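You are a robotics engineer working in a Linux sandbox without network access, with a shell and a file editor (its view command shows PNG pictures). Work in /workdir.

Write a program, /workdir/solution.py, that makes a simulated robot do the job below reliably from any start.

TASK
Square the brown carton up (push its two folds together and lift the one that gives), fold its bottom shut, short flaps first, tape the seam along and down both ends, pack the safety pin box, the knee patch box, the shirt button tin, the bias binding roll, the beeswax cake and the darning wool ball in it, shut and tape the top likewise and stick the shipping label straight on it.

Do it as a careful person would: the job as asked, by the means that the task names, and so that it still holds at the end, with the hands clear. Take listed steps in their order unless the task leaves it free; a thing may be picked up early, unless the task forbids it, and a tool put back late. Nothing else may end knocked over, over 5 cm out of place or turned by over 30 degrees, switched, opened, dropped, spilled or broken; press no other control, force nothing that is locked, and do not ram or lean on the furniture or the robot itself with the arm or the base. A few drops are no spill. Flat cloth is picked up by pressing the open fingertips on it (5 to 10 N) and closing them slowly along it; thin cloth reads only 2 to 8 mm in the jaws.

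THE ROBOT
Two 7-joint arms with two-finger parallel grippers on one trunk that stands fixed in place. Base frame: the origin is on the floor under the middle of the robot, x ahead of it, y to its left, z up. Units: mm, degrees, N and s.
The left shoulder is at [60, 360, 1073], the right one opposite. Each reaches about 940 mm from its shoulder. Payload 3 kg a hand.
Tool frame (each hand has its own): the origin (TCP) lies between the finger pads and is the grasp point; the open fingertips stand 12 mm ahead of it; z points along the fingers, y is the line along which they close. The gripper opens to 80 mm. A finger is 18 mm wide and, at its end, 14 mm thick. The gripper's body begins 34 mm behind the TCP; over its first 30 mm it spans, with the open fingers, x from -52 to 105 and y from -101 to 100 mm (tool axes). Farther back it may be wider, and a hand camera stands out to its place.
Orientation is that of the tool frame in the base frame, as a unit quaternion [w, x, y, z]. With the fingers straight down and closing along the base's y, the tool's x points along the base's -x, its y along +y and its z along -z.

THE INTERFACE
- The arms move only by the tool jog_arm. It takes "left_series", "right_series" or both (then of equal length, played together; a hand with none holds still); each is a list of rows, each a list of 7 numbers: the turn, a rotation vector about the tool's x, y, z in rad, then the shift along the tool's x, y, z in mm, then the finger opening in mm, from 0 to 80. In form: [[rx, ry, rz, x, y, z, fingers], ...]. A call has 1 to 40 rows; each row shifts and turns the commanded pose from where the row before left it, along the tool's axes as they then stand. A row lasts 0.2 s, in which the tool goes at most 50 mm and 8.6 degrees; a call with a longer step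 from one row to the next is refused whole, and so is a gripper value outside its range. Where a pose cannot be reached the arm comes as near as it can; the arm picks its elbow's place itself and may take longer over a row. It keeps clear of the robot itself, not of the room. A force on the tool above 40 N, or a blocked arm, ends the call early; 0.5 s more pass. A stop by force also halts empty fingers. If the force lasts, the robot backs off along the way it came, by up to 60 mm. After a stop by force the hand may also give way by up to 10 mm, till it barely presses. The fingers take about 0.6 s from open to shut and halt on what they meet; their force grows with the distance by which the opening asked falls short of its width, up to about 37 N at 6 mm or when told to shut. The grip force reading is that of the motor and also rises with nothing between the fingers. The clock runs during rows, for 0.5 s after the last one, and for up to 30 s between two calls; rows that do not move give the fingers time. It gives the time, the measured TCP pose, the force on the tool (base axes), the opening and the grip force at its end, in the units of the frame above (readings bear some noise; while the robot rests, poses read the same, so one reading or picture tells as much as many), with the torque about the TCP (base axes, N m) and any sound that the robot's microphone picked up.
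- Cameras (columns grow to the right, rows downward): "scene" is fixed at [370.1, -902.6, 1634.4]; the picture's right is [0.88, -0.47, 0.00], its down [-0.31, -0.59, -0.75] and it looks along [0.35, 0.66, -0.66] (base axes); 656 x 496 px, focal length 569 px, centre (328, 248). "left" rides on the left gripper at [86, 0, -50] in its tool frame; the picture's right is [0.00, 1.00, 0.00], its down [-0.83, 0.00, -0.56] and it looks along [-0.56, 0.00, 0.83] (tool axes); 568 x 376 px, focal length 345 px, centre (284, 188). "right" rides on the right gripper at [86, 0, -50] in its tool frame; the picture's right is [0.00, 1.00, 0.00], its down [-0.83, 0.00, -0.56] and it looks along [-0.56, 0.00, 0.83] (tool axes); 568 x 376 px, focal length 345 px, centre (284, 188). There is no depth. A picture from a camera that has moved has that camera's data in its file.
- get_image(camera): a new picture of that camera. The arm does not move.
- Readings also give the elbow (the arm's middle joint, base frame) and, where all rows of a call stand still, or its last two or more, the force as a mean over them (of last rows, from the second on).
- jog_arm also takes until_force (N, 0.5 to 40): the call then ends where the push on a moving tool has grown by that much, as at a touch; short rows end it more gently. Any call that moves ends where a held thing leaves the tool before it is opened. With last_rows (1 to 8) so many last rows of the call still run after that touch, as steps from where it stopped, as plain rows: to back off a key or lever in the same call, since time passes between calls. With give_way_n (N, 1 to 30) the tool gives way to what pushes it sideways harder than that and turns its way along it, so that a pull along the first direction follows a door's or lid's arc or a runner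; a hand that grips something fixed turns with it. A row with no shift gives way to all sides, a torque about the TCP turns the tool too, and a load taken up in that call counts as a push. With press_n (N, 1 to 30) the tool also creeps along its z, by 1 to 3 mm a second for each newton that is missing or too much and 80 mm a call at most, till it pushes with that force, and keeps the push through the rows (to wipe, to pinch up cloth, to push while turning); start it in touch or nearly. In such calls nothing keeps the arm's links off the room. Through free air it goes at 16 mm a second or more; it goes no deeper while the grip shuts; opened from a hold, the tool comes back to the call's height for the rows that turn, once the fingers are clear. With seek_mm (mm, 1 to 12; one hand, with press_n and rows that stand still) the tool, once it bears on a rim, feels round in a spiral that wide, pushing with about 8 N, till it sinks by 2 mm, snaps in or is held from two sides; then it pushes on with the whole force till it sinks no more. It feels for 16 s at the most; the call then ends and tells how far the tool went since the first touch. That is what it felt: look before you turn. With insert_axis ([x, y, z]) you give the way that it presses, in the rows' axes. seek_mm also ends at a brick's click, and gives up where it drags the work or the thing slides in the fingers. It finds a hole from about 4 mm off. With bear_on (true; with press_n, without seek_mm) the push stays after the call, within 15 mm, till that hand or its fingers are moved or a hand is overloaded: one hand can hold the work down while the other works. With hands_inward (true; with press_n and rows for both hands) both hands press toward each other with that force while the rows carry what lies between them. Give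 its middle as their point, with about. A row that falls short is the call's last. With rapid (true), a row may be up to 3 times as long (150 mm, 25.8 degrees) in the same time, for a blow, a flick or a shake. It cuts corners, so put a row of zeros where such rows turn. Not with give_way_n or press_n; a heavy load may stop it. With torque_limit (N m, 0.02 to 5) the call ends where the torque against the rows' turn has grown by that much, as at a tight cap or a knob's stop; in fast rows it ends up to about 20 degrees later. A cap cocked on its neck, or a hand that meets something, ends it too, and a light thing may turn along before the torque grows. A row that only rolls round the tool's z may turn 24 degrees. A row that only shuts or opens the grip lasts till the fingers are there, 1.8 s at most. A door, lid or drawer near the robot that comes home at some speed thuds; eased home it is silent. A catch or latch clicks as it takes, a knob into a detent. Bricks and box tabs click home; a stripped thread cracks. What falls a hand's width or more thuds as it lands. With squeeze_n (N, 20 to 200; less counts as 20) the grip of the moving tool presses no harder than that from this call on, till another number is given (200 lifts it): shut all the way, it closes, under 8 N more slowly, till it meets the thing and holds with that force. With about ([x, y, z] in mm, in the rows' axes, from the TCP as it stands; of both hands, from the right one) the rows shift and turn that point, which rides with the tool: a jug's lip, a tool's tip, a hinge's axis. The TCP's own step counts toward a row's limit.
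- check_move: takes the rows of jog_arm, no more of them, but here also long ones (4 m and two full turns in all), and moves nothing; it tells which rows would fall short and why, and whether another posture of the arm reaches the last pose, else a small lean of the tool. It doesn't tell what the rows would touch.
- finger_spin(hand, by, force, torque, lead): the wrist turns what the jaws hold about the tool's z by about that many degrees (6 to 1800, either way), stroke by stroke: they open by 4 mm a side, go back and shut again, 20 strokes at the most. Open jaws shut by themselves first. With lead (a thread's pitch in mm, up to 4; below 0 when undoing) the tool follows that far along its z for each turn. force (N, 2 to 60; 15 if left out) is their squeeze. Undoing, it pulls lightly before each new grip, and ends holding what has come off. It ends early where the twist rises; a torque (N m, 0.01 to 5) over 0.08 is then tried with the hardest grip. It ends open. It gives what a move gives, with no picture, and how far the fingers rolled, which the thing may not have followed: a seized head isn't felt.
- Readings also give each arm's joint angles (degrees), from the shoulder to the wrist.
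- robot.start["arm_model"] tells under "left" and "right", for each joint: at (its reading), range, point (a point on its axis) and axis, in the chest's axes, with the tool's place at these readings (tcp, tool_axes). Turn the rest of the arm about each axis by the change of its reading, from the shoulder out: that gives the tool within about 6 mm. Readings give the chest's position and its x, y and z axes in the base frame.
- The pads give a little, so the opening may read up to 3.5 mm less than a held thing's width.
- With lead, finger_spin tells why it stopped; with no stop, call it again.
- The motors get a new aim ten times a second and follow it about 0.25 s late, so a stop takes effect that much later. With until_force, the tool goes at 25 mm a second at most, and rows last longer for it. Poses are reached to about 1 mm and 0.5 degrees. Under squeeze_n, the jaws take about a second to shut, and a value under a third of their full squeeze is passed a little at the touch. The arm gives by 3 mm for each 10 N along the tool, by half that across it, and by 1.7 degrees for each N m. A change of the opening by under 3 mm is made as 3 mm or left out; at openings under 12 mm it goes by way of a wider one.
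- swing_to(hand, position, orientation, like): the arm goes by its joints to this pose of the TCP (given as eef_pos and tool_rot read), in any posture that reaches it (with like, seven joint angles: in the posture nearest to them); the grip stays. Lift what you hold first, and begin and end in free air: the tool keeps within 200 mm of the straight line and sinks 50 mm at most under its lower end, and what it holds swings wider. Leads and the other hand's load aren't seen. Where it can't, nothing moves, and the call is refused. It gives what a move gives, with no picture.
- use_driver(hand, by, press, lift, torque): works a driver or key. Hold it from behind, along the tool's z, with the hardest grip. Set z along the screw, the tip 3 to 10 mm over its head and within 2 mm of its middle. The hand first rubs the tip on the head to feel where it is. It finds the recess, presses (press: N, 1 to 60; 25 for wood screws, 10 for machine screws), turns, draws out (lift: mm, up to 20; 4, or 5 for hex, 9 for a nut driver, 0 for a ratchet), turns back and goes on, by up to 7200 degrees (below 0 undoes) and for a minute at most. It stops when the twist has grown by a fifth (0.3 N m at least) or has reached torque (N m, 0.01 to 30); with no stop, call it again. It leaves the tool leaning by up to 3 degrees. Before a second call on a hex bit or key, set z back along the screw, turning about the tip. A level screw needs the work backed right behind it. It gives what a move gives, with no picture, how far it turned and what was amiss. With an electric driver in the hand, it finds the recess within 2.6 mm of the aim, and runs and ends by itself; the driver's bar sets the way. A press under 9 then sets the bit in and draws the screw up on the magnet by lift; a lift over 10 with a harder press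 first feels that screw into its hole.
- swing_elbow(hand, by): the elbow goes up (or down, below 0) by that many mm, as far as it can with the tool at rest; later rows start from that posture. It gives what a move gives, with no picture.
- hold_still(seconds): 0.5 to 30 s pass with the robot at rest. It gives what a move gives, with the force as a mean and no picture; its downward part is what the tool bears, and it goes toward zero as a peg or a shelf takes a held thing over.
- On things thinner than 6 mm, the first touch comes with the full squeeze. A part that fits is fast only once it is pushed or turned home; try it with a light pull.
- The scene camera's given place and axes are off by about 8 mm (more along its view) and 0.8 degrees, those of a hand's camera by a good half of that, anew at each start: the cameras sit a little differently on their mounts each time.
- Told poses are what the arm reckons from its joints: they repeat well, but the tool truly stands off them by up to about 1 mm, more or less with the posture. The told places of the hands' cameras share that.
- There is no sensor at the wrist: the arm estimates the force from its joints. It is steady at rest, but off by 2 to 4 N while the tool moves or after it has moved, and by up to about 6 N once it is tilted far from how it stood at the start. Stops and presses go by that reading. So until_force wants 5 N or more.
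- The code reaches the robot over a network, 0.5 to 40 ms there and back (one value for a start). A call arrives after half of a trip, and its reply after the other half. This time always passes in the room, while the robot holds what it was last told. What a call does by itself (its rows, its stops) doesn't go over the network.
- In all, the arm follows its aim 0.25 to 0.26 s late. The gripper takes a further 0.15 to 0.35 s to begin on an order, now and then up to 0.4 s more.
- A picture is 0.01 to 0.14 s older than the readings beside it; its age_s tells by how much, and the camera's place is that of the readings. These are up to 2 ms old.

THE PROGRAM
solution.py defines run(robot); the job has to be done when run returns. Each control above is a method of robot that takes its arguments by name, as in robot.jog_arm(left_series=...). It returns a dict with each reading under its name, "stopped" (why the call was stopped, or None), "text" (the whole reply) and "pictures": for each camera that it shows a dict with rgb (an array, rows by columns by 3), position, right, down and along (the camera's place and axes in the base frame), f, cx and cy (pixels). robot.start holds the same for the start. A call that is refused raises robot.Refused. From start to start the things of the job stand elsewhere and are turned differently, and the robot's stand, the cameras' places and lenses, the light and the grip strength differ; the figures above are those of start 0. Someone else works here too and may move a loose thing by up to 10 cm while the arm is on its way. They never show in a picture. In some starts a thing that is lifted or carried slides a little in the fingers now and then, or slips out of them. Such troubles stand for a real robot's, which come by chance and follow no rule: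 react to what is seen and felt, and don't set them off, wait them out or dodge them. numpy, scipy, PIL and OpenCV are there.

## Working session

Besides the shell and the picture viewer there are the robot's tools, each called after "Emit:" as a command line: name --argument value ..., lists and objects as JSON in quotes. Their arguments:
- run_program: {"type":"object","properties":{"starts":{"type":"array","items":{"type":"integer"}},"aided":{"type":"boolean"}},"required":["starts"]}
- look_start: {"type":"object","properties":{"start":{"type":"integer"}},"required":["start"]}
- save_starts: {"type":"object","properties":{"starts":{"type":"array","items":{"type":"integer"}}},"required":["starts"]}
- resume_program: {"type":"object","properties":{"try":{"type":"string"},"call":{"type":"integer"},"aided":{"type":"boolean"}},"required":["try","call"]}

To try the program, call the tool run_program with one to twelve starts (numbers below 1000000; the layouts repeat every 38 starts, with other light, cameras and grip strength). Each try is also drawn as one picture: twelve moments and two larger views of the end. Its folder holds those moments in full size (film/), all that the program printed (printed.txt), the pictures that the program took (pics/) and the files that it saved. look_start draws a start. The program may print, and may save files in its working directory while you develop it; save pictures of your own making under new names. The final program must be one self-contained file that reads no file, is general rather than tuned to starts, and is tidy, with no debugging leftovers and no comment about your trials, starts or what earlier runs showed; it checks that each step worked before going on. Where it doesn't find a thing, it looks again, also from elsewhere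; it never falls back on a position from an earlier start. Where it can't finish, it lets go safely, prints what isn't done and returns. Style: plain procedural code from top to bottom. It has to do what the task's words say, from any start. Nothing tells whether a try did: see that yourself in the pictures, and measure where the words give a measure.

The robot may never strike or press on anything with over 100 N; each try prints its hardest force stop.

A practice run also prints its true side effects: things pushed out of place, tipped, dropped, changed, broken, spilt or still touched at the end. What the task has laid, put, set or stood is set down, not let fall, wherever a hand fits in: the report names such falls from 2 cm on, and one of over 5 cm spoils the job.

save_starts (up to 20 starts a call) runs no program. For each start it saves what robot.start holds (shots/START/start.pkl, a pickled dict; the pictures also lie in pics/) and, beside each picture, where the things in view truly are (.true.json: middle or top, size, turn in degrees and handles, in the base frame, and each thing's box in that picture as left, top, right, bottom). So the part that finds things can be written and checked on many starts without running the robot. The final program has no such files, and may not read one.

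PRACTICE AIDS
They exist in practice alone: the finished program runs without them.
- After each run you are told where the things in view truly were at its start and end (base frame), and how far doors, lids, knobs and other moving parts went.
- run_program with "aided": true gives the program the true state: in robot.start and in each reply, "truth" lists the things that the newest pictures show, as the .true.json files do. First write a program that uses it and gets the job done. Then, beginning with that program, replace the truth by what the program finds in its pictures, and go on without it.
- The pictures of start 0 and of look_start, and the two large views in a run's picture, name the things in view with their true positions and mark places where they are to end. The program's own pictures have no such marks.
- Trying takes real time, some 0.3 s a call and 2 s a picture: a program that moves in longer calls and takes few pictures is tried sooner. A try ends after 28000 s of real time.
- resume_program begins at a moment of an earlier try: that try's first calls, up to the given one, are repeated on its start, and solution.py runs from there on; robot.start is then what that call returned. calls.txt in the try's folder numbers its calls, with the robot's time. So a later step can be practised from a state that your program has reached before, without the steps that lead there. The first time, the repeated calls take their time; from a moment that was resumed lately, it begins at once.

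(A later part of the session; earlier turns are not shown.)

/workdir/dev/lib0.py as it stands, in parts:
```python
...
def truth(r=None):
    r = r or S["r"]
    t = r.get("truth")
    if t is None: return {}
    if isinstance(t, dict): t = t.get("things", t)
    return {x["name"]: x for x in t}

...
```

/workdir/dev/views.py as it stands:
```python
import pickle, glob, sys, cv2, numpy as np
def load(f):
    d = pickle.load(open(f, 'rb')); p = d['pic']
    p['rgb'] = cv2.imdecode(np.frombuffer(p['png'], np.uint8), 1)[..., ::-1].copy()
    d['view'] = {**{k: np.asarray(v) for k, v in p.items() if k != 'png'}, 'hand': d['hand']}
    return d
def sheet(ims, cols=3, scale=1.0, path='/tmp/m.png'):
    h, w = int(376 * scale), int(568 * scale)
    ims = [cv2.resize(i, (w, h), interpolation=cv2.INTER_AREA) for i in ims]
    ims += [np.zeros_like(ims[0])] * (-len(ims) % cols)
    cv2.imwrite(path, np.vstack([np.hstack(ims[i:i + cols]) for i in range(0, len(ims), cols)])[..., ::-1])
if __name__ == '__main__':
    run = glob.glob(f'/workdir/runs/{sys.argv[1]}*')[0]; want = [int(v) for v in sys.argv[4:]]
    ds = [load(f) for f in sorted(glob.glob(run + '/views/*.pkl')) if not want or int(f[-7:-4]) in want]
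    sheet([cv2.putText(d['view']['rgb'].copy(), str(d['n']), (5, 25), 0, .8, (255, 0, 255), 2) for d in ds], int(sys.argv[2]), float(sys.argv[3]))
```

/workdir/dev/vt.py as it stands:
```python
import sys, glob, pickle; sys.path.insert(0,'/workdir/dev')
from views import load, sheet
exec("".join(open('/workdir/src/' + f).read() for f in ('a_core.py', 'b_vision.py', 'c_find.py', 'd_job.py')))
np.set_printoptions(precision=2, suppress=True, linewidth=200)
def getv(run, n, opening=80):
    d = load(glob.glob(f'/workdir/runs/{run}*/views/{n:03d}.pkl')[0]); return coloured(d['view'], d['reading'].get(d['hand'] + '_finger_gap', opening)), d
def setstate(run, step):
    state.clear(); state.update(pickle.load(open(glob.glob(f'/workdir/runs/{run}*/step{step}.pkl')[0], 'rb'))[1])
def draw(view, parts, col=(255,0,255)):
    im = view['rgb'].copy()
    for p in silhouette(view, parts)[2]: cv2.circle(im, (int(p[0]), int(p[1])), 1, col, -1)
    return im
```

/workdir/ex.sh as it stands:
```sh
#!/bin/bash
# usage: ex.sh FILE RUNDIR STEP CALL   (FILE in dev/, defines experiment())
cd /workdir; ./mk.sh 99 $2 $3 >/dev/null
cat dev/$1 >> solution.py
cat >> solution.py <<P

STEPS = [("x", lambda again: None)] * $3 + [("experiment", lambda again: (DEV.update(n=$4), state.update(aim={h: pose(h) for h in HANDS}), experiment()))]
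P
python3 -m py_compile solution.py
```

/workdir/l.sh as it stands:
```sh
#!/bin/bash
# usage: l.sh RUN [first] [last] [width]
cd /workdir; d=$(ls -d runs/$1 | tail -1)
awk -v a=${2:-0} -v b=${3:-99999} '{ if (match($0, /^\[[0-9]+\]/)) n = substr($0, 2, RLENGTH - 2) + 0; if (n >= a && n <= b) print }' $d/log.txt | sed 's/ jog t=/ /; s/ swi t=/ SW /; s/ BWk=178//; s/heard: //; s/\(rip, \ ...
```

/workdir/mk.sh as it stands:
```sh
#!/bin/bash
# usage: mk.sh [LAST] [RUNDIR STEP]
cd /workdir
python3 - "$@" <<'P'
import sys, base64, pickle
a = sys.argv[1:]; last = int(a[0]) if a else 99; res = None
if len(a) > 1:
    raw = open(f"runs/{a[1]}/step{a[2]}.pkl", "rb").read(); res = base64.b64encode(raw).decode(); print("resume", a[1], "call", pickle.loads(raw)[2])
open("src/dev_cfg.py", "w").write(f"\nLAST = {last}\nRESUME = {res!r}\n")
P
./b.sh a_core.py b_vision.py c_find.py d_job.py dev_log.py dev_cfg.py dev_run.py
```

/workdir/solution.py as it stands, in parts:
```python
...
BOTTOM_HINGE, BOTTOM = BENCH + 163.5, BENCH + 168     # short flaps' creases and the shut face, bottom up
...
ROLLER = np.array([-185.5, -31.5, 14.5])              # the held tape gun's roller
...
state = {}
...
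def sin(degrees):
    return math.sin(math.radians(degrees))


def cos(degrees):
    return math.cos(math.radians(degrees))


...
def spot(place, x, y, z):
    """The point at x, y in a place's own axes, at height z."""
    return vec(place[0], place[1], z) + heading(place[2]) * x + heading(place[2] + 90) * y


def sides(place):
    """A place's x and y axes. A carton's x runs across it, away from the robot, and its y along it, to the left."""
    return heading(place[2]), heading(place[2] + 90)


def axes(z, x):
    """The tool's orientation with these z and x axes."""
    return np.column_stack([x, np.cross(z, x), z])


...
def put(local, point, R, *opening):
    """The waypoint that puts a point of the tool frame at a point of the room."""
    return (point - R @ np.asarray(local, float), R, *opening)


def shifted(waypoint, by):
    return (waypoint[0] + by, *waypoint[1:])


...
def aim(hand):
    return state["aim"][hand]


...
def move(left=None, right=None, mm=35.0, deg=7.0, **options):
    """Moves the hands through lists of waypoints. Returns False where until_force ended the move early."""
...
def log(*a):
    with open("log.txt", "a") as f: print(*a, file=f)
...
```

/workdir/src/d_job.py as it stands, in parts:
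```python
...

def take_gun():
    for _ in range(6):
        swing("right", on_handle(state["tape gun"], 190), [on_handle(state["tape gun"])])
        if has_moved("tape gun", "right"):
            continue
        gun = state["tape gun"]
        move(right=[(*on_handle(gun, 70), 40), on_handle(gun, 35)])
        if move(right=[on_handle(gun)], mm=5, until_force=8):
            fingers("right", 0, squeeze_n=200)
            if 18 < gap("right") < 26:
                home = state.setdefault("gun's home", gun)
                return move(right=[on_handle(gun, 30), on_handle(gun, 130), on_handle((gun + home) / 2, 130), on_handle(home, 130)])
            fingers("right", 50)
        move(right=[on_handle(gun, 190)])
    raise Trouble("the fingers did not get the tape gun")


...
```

Emit:
resume_program --try "093_start64" --call 113

```text
start 64: the program ran to its end; ended at 247 s after 7 calls; force stops 0; side effects: kit box back bottom is still touched; kit box front bottom is still touched; picture: runs/094_start64/film.png
truly, at the start (base frame, mm): brown carton middle [703.0, -57.0, 882.0], turned -80.0 degrees; safety pin box middle [926.0, 324.0, 896.0], turned -164.0 degrees; brown carton inside top [664.0, -64.0, 958.0], turned -80.0 degrees; knee patch box middle [836.0, 305.0, 898.0], turned -172.0 degrees; shirt button tin middle [746.0, 287.0, 897.0], turned -164.0 degrees; bias binding roll middle [945.0, 233.0, 899.0], turned -172.0 degrees; beeswax cake middle [854.0, 215.0, 896.0], turned -164.0 degrees; darning wool ball middle [764.0, 197.0, 901.0], turned -172.0 degrees; shipping label middle [699.0, -570.0, 955.0], turned -109.0 degrees; brown carton back bottom flap middle [645.0, -219.0, 891.0], turned to 0.0 degrees (shut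 90.0, open 0.0); teal tape gun middle [710.0, -419.0, 909.0], turned 0.0 degrees; brown carton back wall middle [728.0, -205.0, 891.0], turned to 178.0 degrees (shut 90.0, open 0.0); brown carton back top flap middle [811.0, -191.0, 891.0], turned to 0.0 degrees (shut 90.0, open 0.0); brown carton front bottom flap middle [620.0, -71.0, 882.0], turned to 0.0 degrees (shut 90.0, open 0.0); brown carton left bottom flap middle [619.0, -36.0, 888.0], turned to 0.0 degrees (shut 90.0, open 0.0); repair ticket middle [620.0, 510.0, 881.0], turned -90.0 degrees
truly, at the end (base frame, mm): brown carton middle [525.0, -34.0, 1002.0], turned -79.0 degrees; safety pin box middle [926.0, 324.0, 896.0], turned -164.0 degrees; brown carton inside top [600.0, -18.0, 1042.0], turned -79.0 degrees; knee patch box middle [836.0, 305.0, 898.0], turned -172.0 degrees; shirt button tin middle [746.0, 287.0, 897.0], turned -164.0 degrees; bias binding roll middle [945.0, 233.0, 899.0], turned -172.0 degrees; beeswax cake middle [854.0, 215.0, 896.0], turned -164.0 degrees; darning wool ball middle [764.0, 197.0, 901.0], turned -172.0 degrees; brown carton left bottom flap middle [585.0, 54.0, 1043.0], turned to 90.0 degrees (shut 90.0, open 0.0); brown carton left wall middle [578.0, 91.0, 1001.0], turned to 90.1 degrees (shut 90.0, open 0.0); brown carton back bottom flap middle [637.0, -10.0, 1048.0], turned to 90.3 degrees (shut 90.0, open 0.0); brown carton front bottom flap middle [562.0, -26.0, 1048.0], turned to 90.3 degrees (shut 90.0, open 0.0); brown carton back wall middle [675.0, -3.0, 1003.0], turned to 89.9 degrees (shut 90.0, open 0.0); brown carton left top flap middle [579.0, 91.0, 921.0], turned to -1.3 degrees (shut 90.0, open 0.0); brown carton right wall middle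 [622.0, -128.0, 1004.0], turned to 90.1 degrees (shut 90.0, open 0.0); brown carton right bottom flap middle [614.0, -90.0, 1045.0], turned to 90.0 degrees (shut 90.0, open 0.0)
truly, parts that move: brown carton back bottom flap turns from 90 (shut) to 0 (open) degrees: 0 at the start, -11.1 to 90.3 on the way, 90.3 at the end; brown carton back wall turns from 90 (shut) to 0 (open) degrees: 178 at the start, 89.6 to 178 on the way, 89.9 at the end; brown carton back top flap turns from 90 (shut) to 0 (open) degrees: 0 at the start, -1.5 to 0.5 on the way, -0.9 at the end; brown carton front bottom flap turns from 90 (shut) to 0 (open) degrees: 0 at the start, -6.8 to 90.3 on the way, 90.3 at the end; brown carton left bottom flap turns from 90 (shut) to 0 (open) degrees: 0 at the start, 0 to 90 on the way, 90 at the end; brown carton left wall turns from 90 (shut) to 0 (open) degrees: 2 at the start, 2 to 90.4 on the way, 90.1 at the end; brown carton left top flap turns from 90 (shut) to 0 (open) degrees: 0 at the start, -1.4 to 0 on the way, -1.3 at the end; brown carton front top flap turns from 90 (shut) to 0 (open) degrees: 0 at the start, 0 to 2.4 on the way, 1.6 at the end
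ALL DONE
```

```bash
cd /workdir; ./l.sh 094_start64 | cut -c1-200; python3 dev/views.py 094_start64 1 1.5
```

```text
==== 4 experiment call 96 cpu 1 [615.  -11.5   4.4]
[114] experiment:1616 233 |l 599,61,1062.5 F=4.0,-1.6,12.6 g=35.0 |r 608,-121,1286.9 F=-4.1,2.7,-3.0 g=21.8
[115] put_gun_back:1121 240 |l 598,61,1062.5 F=3.1,0.4,13.9 g=35.0 |r 664,-436,964.2 F=-0.4,-1.4,-3.3 g=21.8
[116] put_gun_back:1122 241 |l 599,61,1062.5 F=3.5,-0.1,14.8 g=35.0 |r 664,-436,924.9 F=0.2,-0.4,0.0 g=21.8
[117] put_gun_back:1123 243 |l 599,61,1062.5 F=3.8,0.0,14.4 g=35.0 |r 664,-436,924.2 F=0.6,-0.3,0.6 g=49.8
[118] put_gun_back:1125 245 |l 599,61,1062.5 F=4.4,-0.8,15.0 g=35.0 |r 664,-435,1174.6 F=0.8,-0.7,-0.2 g=49.8
[119] experiment:1618 SW 247 |l 599,61,1062.5 F=3.5,-0.7,14.1 g=35.0 |r 649,-249,1087.8 F=0.1,1.5,0.2 g=49.8 q=-9,24,-0,100,69,101,52
[120] experiment:1618 photo right 
```

View /tmp/m.png

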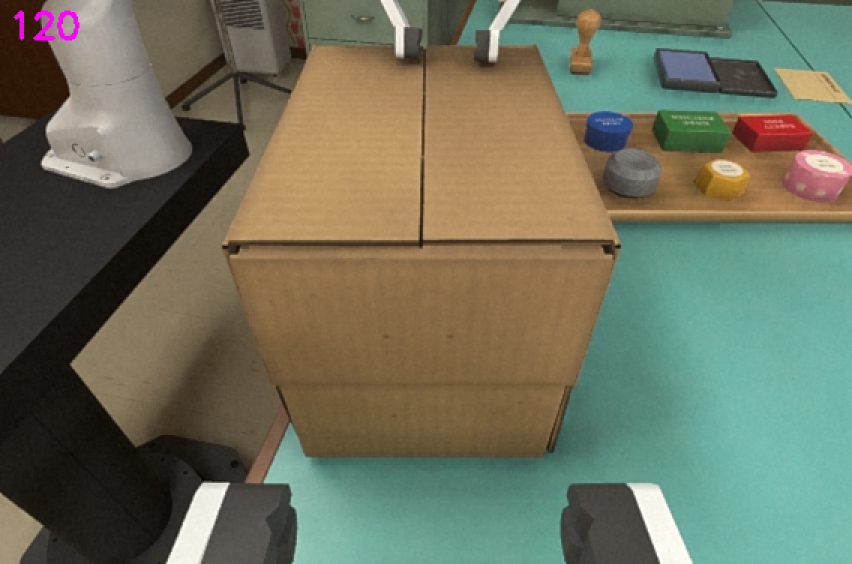

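```bash
cd /workdir; cat > dev/e51.py <<'E'

def experiment():
    box = BOX; state["gun's home"] = state["tape gun"]; state["opening"]["right"] = 0; state["opening"]["left"] = 36
    state["aim"]["left"] = shifted(aim("left"), -Z * 4)
    across, along = sides(box)
    def roller(a, h, pitch): return put(ROLLER, spot(box, 0, a, BOTTOM + h), axes(across, along * cos(pitch) + Z * sin(pitch)))
    for a in range(-129, -110):
        move(right=[roller(a, -41, 81)], mm=4); log("a", a)
    move(right=[roller(-111, -4, 81)], mm=5)
    state["robot"].get_image(camera="scene")
E
./ex.sh e51.py 093_start64 4 107; echo "BOX = vec(601.2, -18.3, 11.7)" >> solution.py
```

```text
(no output)
```

Emit:
resume_program --try "093_start64" --call 107 --aided true

```text
start 64: the program ran to its end; ended at 241 s after 21 calls; force stops 0; side effects: kit box back bottom is still touched; kit box front bottom is still touched; kit gun is still touched; picture: runs/095_start64/film.png
truly, at the start (base frame, mm): brown carton middle [703.0, -57.0, 882.0], turned -80.0 degrees; safety pin box middle [926.0, 324.0, 896.0], turned -164.0 degrees; brown carton inside top [664.0, -64.0, 958.0], turned -80.0 degrees; knee patch box middle [836.0, 305.0, 898.0], turned -172.0 degrees; shirt button tin middle [746.0, 287.0, 897.0], turned -164.0 degrees; bias binding roll middle [945.0, 233.0, 899.0], turned -172.0 degrees; beeswax cake middle [854.0, 215.0, 896.0], turned -164.0 degrees; darning wool ball middle [764.0, 197.0, 901.0], turned -172.0 degrees; shipping label middle [699.0, -570.0, 955.0], turned -109.0 degrees; brown carton back bottom flap middle [645.0, -219.0, 891.0], turned to 0.0 degrees (shut 90.0, open 0.0); teal tape gun middle [710.0, -419.0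, 909.0], turned 0.0 degrees; brown carton back wall middle [728.0, -205.0, 891.0], turned to 178.0 degrees (shut 90.0, open 0.0); brown carton back top flap middle [811.0, -191.0, 891.0], turned to 0.0 degrees (shut 90.0, open 0.0); brown carton front bottom flap middle [620.0, -71.0, 882.0], turned to 0.0 degrees (shut 90.0, open 0.0); brown carton left bottom flap middle [619.0, -36.0, 888.0], turned to 0.0 degrees (shut 90.0, open 0.0); repair ticket middle [620.0, 510.0, 881.0], turned -90.0 degrees
truly, at the end (base frame, mm): brown carton middle [525.0, -32.0, 1003.0], turned -79.0 degrees; safety pin box middle [926.0, 324.0, 896.0], turned -164.0 degrees; knee patch box middle [836.0, 305.0, 898.0], turned -172.0 degrees; shirt button tin middle [746.0, 287.0, 897.0], turned -164.0 degrees; bias binding roll middle [945.0, 233.0, 899.0], turned -172.0 degrees; beeswax cake middle [854.0, 215.0, 896.0], turned -164.0 degrees; darning wool ball middle [764.0, 197.0, 901.0], turned -172.0 degrees; shipping label middle [699.0, -570.0, 955.0], turned -109.0 degrees; brown carton left bottom flap middle [585.0, 56.0, 1043.0], turned to 90.0 degrees (shut 90.0, open 0.0); brown carton left wall middle [578.0, 93.0, 1001.0], turned to 90.1 degrees (shut 90.0, open 0.0); teal tape gun middle [634.0, -156.0, 1192.0], turned -59.0 degrees; brown carton back bottom flap middle [638.0, -8.0, 1049.0], turned to 90.3 degrees (shut 90.0, open 0.0); brown carton front bottom flap middle [562.0, -24.0, 1049.0], turned to 90.3 degrees (shut 90.0, open 0.0); brown carton back wall middle [676.0, -2.0, 1004.0], turned to 89.9 degrees (shut 90.0, open 0.0); brown carton left top flap middle [579.0, 92.0, 921.0], turned to -1.3 degrees (shut 90.0, open 0.0); brown carton back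 top flap middle [677.0, -4.0, 920.0], turned to -0.1 degrees (shut 90.0, open 0.0)
truly, parts that move: brown carton back bottom flap turns from 90 (shut) to 0 (open) degrees: 0 at the start, -11.1 to 90.3 on the way, 90.3 at the end; brown carton back wall turns from 90 (shut) to 0 (open) degrees: 178 at the start, 89.6 to 178 on the way, 89.9 at the end; brown carton back top flap turns from 90 (shut) to 0 (open) degrees: 0 at the start, -1.5 to 0.5 on the way, -0.1 at the end; brown carton front bottom flap turns from 90 (shut) to 0 (open) degrees: 0 at the start, -6.8 to 90.3 on the way, 90.3 at the end; brown carton left bottom flap turns from 90 (shut) to 0 (open) degrees: 0 at the start, 0 to 90 on the way, 90 at the end; brown carton left wall turns from 90 (shut) to 0 (open) degrees: 2 at the start, 2 to 90.4 on the way, 90.1 at the end; brown carton left top flap turns from 90 (shut) to 0 (open) degrees: 0 at the start, -1.4 to 0 on the way, -1.3 at the end; brown carton front top flap turns from 90 (shut) to 0 (open) degrees: 0 at the start, 0 to 2.4 on the way, 1.6 at the end
ALL DONE
```

```bash
cd /workdir; ./l.sh 095_start64 | paste - - | cut -c1-220
```

```text
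==== 4 experiment call 96 cpu 1 [615.  -11.5   4.4]	[108] experiment:1620 225 |l 599,61,1062.5 F=3.4,-1.9,13.3 g=35.0 |r 614,-149,1194.8 F=-2.8,1.0,-2.0 g=21.8 TIGHT r j5=-157 C[525, -34, 1002]/-79/90 
a -129	[109] experiment:1620 226 |l 599,61,1062.5 F=3.4,-1.8,13.3 g=35.0 |r 614,-148,1195.7 F=-2.4,2.2,-2.8 g=21.8 TIGHT r j5=-156
a -128	[110] experiment:1620 227 |l 599,61,1062.5 F=3.3,-2.0,13.4 g=35.0 |r 614,-148,1195.6 F=-2.3,2.0,-2.7 g=21.8 TIGHT r j5=-156
a -127	[111] experiment:1620 228 |l 599,61,1062.5 F=3.0,-1.8,13.7 g=35.0 |r 613,-147,1195.1 F=-2.9,1.0,-2.0 g=21.8 TIGHT r j5=-156
a -126	[112] experiment:1620 228 |l 598,61,1062.5 F=2.9,-1.1,13.1 g=35.0 |r 613,-146,1194.8 F=-2.3,0.8,-2.3 g=21.8 TIGHT r j5=-156
a -125	[113] experiment:1620 229 |l 598,61,1062.5 F=2.4,-1.1,13.5 g=35.0 |r 612,-146,1195.1 F=-2.0,-0.2,-2.1 g=21.8 TIGHT r j5=-156 C[524, -34, 1002]/-79/90 
a -124	[114] experiment:1620 230 |l 598,61,1062.5 F=2.3,-1.0,13.4 g=35.0 |r 613,-144,1194.9 F=-2.9,-1.9,-2.7 g=21.8 TIGHT r j5=-155 C[525, -33, 1002]/-79/90 
a -123	[115] experiment:1620 230 |l 598,61,1062.5 F=2.0,-0.5,13.8 g=35.0 |r 613,-143,1195.4 F=-2.5,-2.2,-2.3 g=21.8
a -122	[116] experiment:1620 231 |l 598,61,1062.5 F=2.2,-0.4,13.5 g=35.0 |r 613,-143,1195.5 F=-3.0,-1.8,-2.8 g=21.8
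a -121	[117] experiment:1620 232 |l 598,62,1062.7 F=2.1,0.0,13.5 g=35.0 |r 613,-142,1195.5 F=-3.2,-2.7,-1.6 g=21.8
a -120	[118] experiment:1620 233 |l 598,62,1062.7 F=1.5,0.4,13.9 g=35.0 |r 613,-140,1195.5 F=-1.8,-3.5,-1.7 g=21.8
a -119	[119] experiment:1620 233 |l 598,62,1062.7 F=2.0,0.4,13.6 g=35.0 |r 612,-140,1195.5 F=-1.2,-3.7,-1.8 g=21.8
a -118	[120] experiment:1620 234 |l 598,62,1062.7 F=1.6,0.8,13.5 g=35.0 |r 612,-140,1195.7 F=-1.2,-3.6,-2.0 g=21.8
a -117	[121] experiment:1620 235 |l 598,62,1062.7 F=1.6,1.1,13.8 g=35.0 |r 612,-139,1195.8 F=-0.6,-4.4,-2.3 g=21.8
a -116	[122] experiment:1620 236 |l 599,62,1062.6 F=1.3,1.6,13.8 g=35.0 |r 612,-138,1195.8 F=-1.0,-4.2,-2.2 g=21.8
a -115	[123] experiment:1620 236 |l 599,62,1062.6 F=1.5,1.5,13.7 g=35.0 |r 612,-137,1195.5 F=-1.0,-4.4,-2.4 g=22.1
a -114	[124] experiment:1620 237 |l 599,62,1062.6 F=1.9,1.5,13.5 g=35.0 |r 611,-135,1196.0 F=-1.8,-4.8,-2.8 g=22.1 C[525, -33, 1003]/-79/90 
a -113	[125] experiment:1620 238 |l 599,62,1062.6 F=2.2,1.0,13.6 g=35.0 |r 611,-134,1195.5 F=-1.7,-4.9,-2.1 g=22.1 C[525, -33, 1002]/-79/90 
a -112	[126] experiment:1620 238 |l 599,62,1062.6 F=1.8,1.5,13.6 g=35.0 |r 612,-134,1195.8 F=-1.8,-4.8,-3.0 g=22.1 C[525, -33, 1003]/-79/90 
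a -111	[127] experiment:1621 241 |l 599,63,1062.8 F=1.9,3.0,13.4 g=35.0 |r 611,-133,1232.7 F=-2.7,-4.5,-4.3 g=22.4 C[525, -32, 1003]/-79/89 
[128] experiment:1622 photo scene	
```

```bash
cd /workdir; cat > /tmp/t.py <<'E'
import sys; sys.path.insert(0,'/workdir/dev')
from vt import *
ims = []
for name in ('093_start64', '093_start67', '093_start61', '093_start73', '093_start68', '092_start42'):
    for f in sorted(glob.glob(f'/workdir/runs/{name}/views/*.pkl')):
        d = load(f)
        if d['who'][0].startswith('has_moved') and 'take_gun' in d['who'][1]:
            ims.append(cv2.putText(cv2.resize(d['view']['rgb'][40:320, 120:450], (568, 376)), name, (5, 25), 0, .8, (255, 0, 255), 2)); break
sheet(ims, 3, 1.1)
E
python3 /tmp/t.py; python3 - <<'E'
import pickle
T = pickle.load(open('/workdir/runs/095_start64/truth.pkl','rb')); print(T['teal tape gun'])
E
```

```text
{'name': 'teal tape gun', 'centre': [634.0, -156.0, 1192.0], 'size': [307.0, 125.0, 58.0], 'yaw': -59.0, 'tilt': 95, 'foot_top_z': [1027.0, 1357.0], 'handles': [[620.0, -121.0, 1279.0]]}
```

View /tmp/m.png

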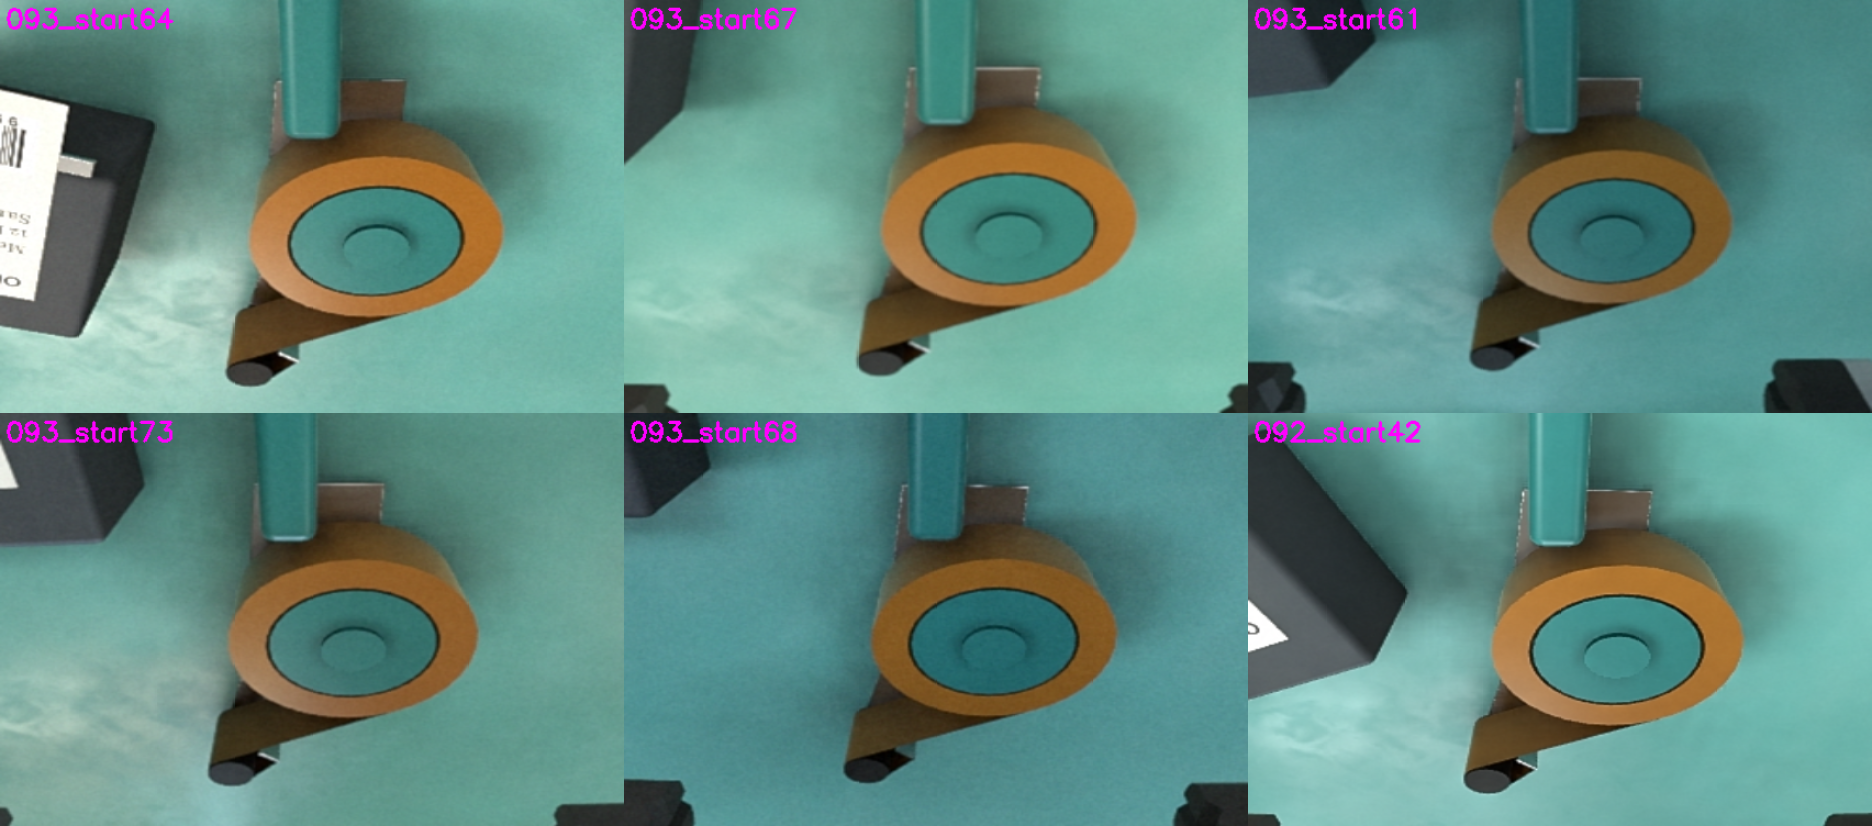

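```bash
cd /workdir; ls; wc -l src/*.py; cat src/a_core.py
```

```text
__pycache__
b.sh
crop.sh
dev
ex.sh
l.sh
lg.sh
mk.sh
pics
runs
shots
solution.py
src
src_v1
src_v2
src_v3
start0
two.sh
  323 src/a_core.py
  242 src/b_vision.py
  144 src/c_find.py
  815 src/d_job.py
    3 src/dev_cfg.py
   55 src/dev_log.py
   30 src/dev_run.py
   19 src/dev_survey.py
 1631 total
"""Squares a flat carton up, shuts and tapes its bottom, packs it, shuts and tapes its top and labels it.

Units are mm, degrees and N. A pose is (position, rotation matrix) in the base frame, a waypoint is a pose
with an optional finger opening, and a place is (x, y, yaw) of a thing on the bench.
"""
import contextlib
import itertools
import math

import cv2
import numpy as np
from scipy import ndimage
from scipy.optimize import least_squares
from scipy.spatial.transform import Rotation

X, Y, Z = np.eye(3)
HANDS = ("left", "right")
SIDE = {"left": 1, "right": -1}
SHOULDER = {hand: np.array([60.0, 360 * SIDE[hand], 1073]) for hand in HANDS}

BENCH = 880.0
TRAY_FLOOR = BENCH + 5
LABEL_LEVEL = BENCH + 75
BOTTOM_HINGE, BOTTOM = BENCH + 163.5, BENCH + 168     # short flaps' creases and the shut face, bottom up
TOP_HINGE, TOP = BENCH + 91.5, BENCH + 95             # the same, upright

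# Points and directions in the tool frame
TIP = np.array([0.0, 0.0, 12.0])
TIP_EDGE = np.array([-9.0, 0.0, 12.0])                # the fingertips' edge away from the camera
ROLLER = np.array([-185.5, -31.5, 14.5])              # the held tape gun's roller
HAND_BODY = np.array([(x, y, z) for x, ys in ((-18, 101), (18, 101), (-52, 20), (105, 14)) for y in (-ys, 0, ys) for z in (-40, -170)])
CAMERA_AT = np.array([86.0, 0.0, -50.0])
CAMERA_ALONG = np.array([-0.563, 0.0, 0.8265])

ROUND = range(0, 360, 10)
ITEMS = {   # grips: the directions, in the item's axes, along which the fingers may lie, and its width between them
    "safety pin box": dict(height=22, stack=1, grips=[(0, 44), (90, 62), (180, 44), (270, 62)]),
    "knee patch box": dict(height=26, stack=-1, grips=[(0, 48), (90, 66), (180, 48), (270, 66)]),
    "shirt button tin": dict(height=24, stack=1, grips=[(yaw, 50) for yaw in ROUND]),
    "bias binding roll": dict(height=28, stack=-1, grips=[(yaw, 50) for yaw in ROUND]),
    "beeswax cake": dict(height=22, stack=-1, grips=[(yaw, 42) for yaw in range(30, 360, 60)]),
    "darning wool ball": dict(height=32, stack=1, grips=[(yaw, 52) for yaw in ROUND]),
}

CELL = 4                                              # the map of the bench that pictures are laid on
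MAP_X, MAP_Y = np.arange(300, 1040, CELL), np.arange(-800, 720, CELL)

state = {}


class Trouble(Exception):
    """A step did not work."""


class Miss(Trouble):
    """The fingers missed or met a thing; the step can be tried again."""


class Slip(Miss):
    """A thing slipped out of the fingers."""


def need(condition, otherwise, kind=Trouble):
    if not condition:
        raise kind(otherwise)


# ---------------------------------------------------------------- geometry

def sin(degrees):
    return math.sin(math.radians(degrees))


def cos(degrees):
    return math.cos(math.radians(degrees))


def vec(*numbers):
    return np.array(numbers, float)


def unit(v):
    return v / np.linalg.norm(v)


def heading(yaw):
    return vec(cos(yaw), sin(yaw), 0)


def yaw_of(v):
    return math.degrees(math.atan2(v[1], v[0]))


def wrap(angle, period=360):
    return (angle + period / 2) % period - period / 2


def turn(axis, degrees):
    return Rotation.from_rotvec(unit(axis) * math.radians(degrees)).as_matrix()


def spot(place, x, y, z):
    """The point at x, y in a place's own axes, at height z."""
    return vec(place[0], place[1], z) + heading(place[2]) * x + heading(place[2] + 90) * y


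def sides(place):
    """A place's x and y axes. A carton's x runs across it, away from the robot, and its y along it, to the left."""
    return heading(place[2]), heading(place[2] + 90)


def axes(z, x):
    """The tool's orientation with these z and x axes."""
    return np.column_stack([x, np.cross(z, x), z])


def lean(toward, degrees, camera=-1):
    """Fingers down and leaning toward a level direction, the camera on that side (1) or on the other (-1)."""
    return axes(toward * sin(degrees) - Z * cos(degrees), camera * (toward * cos(degrees) + Z * sin(degrees)))


def put(local, point, R, *opening):
    """The waypoint that puts a point of the tool frame at a point of the room."""
    return (point - R @ np.asarray(local, float), R, *opening)


def shifted(waypoint, by):
    return (waypoint[0] + by, *waypoint[1:])


def at_height(waypoint, z):
    return shifted(waypoint, Z * (z - waypoint[0][2]))


# ---------------------------------------------------------------- moving the arms

def begin(robot):
    state.clear()
    state.update(robot=robot, reading=robot.start, chest=np.array(robot.start["chest position"], float))
    state["model"] = {hand: {key: np.array(value, float) for key, value in robot.start["arm_model"][hand].items()}
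                      for hand in HANDS}
    state["aim"] = {hand: pose(hand) for hand in HANDS}
    state["opening"] = {hand: 80.0 for hand in HANDS}
    state["mount"] = {hand: np.zeros(6) for hand in HANDS}
    state.update(edge=0, flaps=np.zeros(4), sounds="", shear=0, taped=None, unpacked=list(ITEMS), level={1: BENCH + 3.5, -1: BENCH + 3.5})


def pose(hand):
    w, x, y, z = state["reading"][hand + "_tool_rot"]
    return np.array(state["reading"][hand + "_eef_pos"], float), Rotation.from_quat([x, y, z, w]).as_matrix()


def aim(hand):
    return state["aim"][hand]


def force(hand):
    return np.array(state["reading"][hand + "_ft_force"], float)


def gap(hand):
    return state["reading"][hand + "_finger_gap"]


def joints(hand):
    return np.array(state["reading"][hand + "_joint angles"], float)


def heard(sound):
    """Whether the microphone has picked this sound up since the last time of asking."""
    sounds, state["sounds"] = state["sounds"], ""
    return sound in sounds


def row_steps(ways, mm, deg, starts):
    """Cuts the hands' ways into rows of at most mm and deg, keeping the hands in step from waypoint to waypoint."""
    steps = {hand: [(*starts[hand][:2], state["opening"][hand])] for hand in ways}
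    for i in range(max(map(len, ways.values()))):
        legs, count = {}, 1
        for hand, way in ways.items():
            p, R, opening = steps[hand][-1]
            goal = way[min(i, len(way) - 1)]
            spin = Rotation.from_matrix(R.T @ goal[1]).as_rotvec()
            legs[hand] = p, R, goal[0] - p, spin, goal[2] if len(goal) > 2 else opening
            count = max(count, math.ceil(np.linalg.norm(goal[0] - p) / mm), math.ceil(np.degrees(np.linalg.norm(spin)) / deg))
        for hand, (p, R, shift, spin, opening) in legs.items():
            steps[hand] += [(p + shift * k / count, R @ Rotation.from_rotvec(spin * k / count).as_matrix(), opening)
                            for k in range(1, count + 1)]
    return steps


def took(reading):
    """Keeps the reading after a move. Returns False where until_force ended the move early."""
    state["reading"], stopped = reading, reading["stopped"]
    state["sounds"] += "".join(line for line in reading["text"].splitlines() if line.startswith("heard"))
    if stopped:
        state["aim"] = {hand: pose(hand) for hand in HANDS}
        need("left the tool" not in stopped, "a thing slipped out of the fingers", Slip)
        need("as was asked" in stopped, "a hand met something", Miss)
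    return not stopped


def move(left=None, right=None, mm=35.0, deg=7.0, **options):
    """Moves the hands through lists of waypoints. Returns False where until_force ended the move early."""
    steps = row_steps({hand: way for hand, way in zip(HANDS, (left, right)) if way}, mm, deg, state["aim"])
    for first in range(1, len(next(iter(steps.values()))), 40):
        series = {}
        for hand, way in steps.items():
            part = [aim(hand)] + way[first:first + 40]
            series[hand + "_series"] = [
                [float(v) for v in (*Rotation.from_matrix(a[1].T @ b[1]).as_rotvec(), *(a[1].T @ (b[0] - a[0])), b[2])]
                for a, b in zip(part, part[1:])]
            state["aim"][hand], state["opening"][hand] = part[-1][:2], part[-1][2]
        if not took(state["robot"].jog_arm(**series, **options)):
            return False
        for hand in steps:
            if hand + " hand out of reach" in state["reading"]["text"]:
                shortfall, state["aim"][hand] = np.linalg.norm(aim(hand)[0] - pose(hand)[0]), pose(hand)
                need(shortfall < 12, "a pose was out of reach", Miss)
    return True


def fingers(hand, opening, **options):
    move(**{hand: [(*aim(hand), opening)] * (4 if opening else 1)}, **options)


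def arm_shape(hand, angles, goal):
    """How far the tool is from a pose at these joint angles, how each joint changes that, and the elbow's inward swing."""
    model = state["model"][hand]
    turns = Rotation.from_rotvec(model["axis"] * np.radians(angles - model["at"])[:, None]).as_matrix()
    R, shift, points, spindles = np.eye(3), state["chest"], [], []
    for joint_turn, point, axis in zip(turns, model["point"], model["axis"]):
        points.append(R @ point + shift)
        spindles.append(R @ axis)
        R = R @ joint_turn
        shift = points[-1] - R @ point
    tcp, points, spindles = R @ model["tcp"] + shift, np.array(points), np.array(spindles)
    miss = np.r_[tcp - goal[0], 200 * Rotation.from_matrix(R @ model["tool_axes"].T @ goal[1].T).as_rotvec()]
    slope = np.radians(np.hstack([np.cross(spindles, tcp - points), 200 * spindles]).T)
    reach, upper_arm = unit(points[5] - points[1]), points[3] - points[1]
    up = unit(Z - reach * reach[2])
    return miss, slope, math.degrees(math.atan2(SIDE[hand] * upper_arm @ np.cross(reach, up), upper_arm @ up))


def postures(hand, goal, elbow):
    """Sets of joint angles that reach a pose with the elbow near that swing."""
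    low, high = state["model"][hand]["range"].T

    def misses(angles):
        miss, _, swung = arm_shape(hand, angles, goal)
        return np.r_[miss, wrap(swung - elbow) / 20, (angles - (low + high) / 2) / 500]

    bearing = yaw_of(goal[0] - 200 * goal[1][:, 2] - SHOULDER[hand]) * -SIDE[hand]
    found = []
    for twist, roll in itertools.product((-100, 0, 100), (-130, 40)):
        seed = np.clip(vec(bearing, 15, 0, 95, twist, 70, roll), low + 9, high - 9)
        fit = least_squares(misses, seed, bounds=(low + 8, high - 8), ftol=1e-4, max_nfev=40)
        mirrored = np.r_[wrap(fit.x[0] + 180), -fit.x[1], wrap(fit.x[2] + 180), fit.x[3:]]
        for angles in (fit.x, mirrored):
            if np.linalg.norm(fit.fun[:6]) < 2 and all(np.abs(angles - other).max() > 5 for other in found):
                found.append(angles)
    return found


def comfort(hand, angles, way, elbow):
    """How well a posture suits a way: joints that stay clear of their stops and keep up, an elbow that ends near its swing."""
    low, high = state["model"][hand]["range"].T
    room, lag, travel = 25, 0, np.abs(angles - joints(hand))[:3].max()
    for goal in row_steps({hand: way}, 25, 6, {hand: way[0]})[hand]:
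        for _ in range(2):
            miss, slope, swung = arm_shape(hand, angles, goal)
            angles = angles - slope.T @ np.linalg.solve(slope @ slope.T + 0.02 * np.eye(6), miss)
        room, lag = min(room, *(angles - low), *(high - angles)), max(lag, np.linalg.norm(miss))
    return min(room, 30 - 3 * lag) + 3 * min(room - 8, 0) - abs(wrap(swung - elbow)) / 4 - travel / 30


def swing_like(hand, goal, angles):
    """Takes a hand to a pose by its joints, in the posture nearest to these angles. Returns whether it could."""
    x, y, z, w = Rotation.from_matrix(goal[1]).as_quat()
    try:
        reading = state["robot"].swing_to(hand=hand, position=goal[0].tolist(), orientation=[w, x, y, z], like=list(angles))
    except state["robot"].Refused:
        return False
    state["aim"][hand] = goal[:2]
    return took(reading)


def swing_straight(hand, goal, then=(), elbow=0, allowed=lambda angles: True):
    """Swings a hand to a pose, in a posture that suits the way it then has to go. Returns whether it could."""
    choices = []
    for change in (0, 25, -25, 50, -50):
        choices += [(comfort(hand, angles, [goal, *then], elbow), list(angles))
                    for angles in filter(allowed, postures(hand, goal, elbow + change))]
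        if choices and max(choices)[0] > 12:
            break
    need(choices, "no posture reaches a pose")
    return any(swing_like(hand, goal, angles) for _, angles in sorted(choices, reverse=True)[:4])


def swing(hand, goal, *how):
    """Swings a hand through free air to a pose, if need be by way of a pose higher up."""
    if not swing_straight(hand, goal, *how):
        higher = at_height(((aim(hand)[0] + goal[0] + SHOULDER[hand] + X * 450) / 3, lean(X, 0)), 1230)
        need(swing_straight(hand, higher) and swing_straight(hand, goal, *how), "the arm found no way to a pose")


def park(hand):
    swing(hand, (vec(420, 430 * SIDE[hand], 1230), lean(X, 0)))


def back_off(hand):
    """Opens the fingers, draws them back and lifts the hand."""
    fingers(hand, min(max(gap(hand) + 12, 30), 80))
    p, R = aim(hand)
    if p[2] < 1150:
        back = p - R[:, 2] * 60
        move(**{hand: [(back, R), at_height((back - unit(back - SHOULDER[hand]) * 40, R), 1160)]}, mm=20)


def viewpoint(target, distance, R):
    """The pose with this orientation from which the hand's camera looks straight at a point."""
    return put(CAMERA_AT + CAMERA_ALONG * distance, target, R)
```

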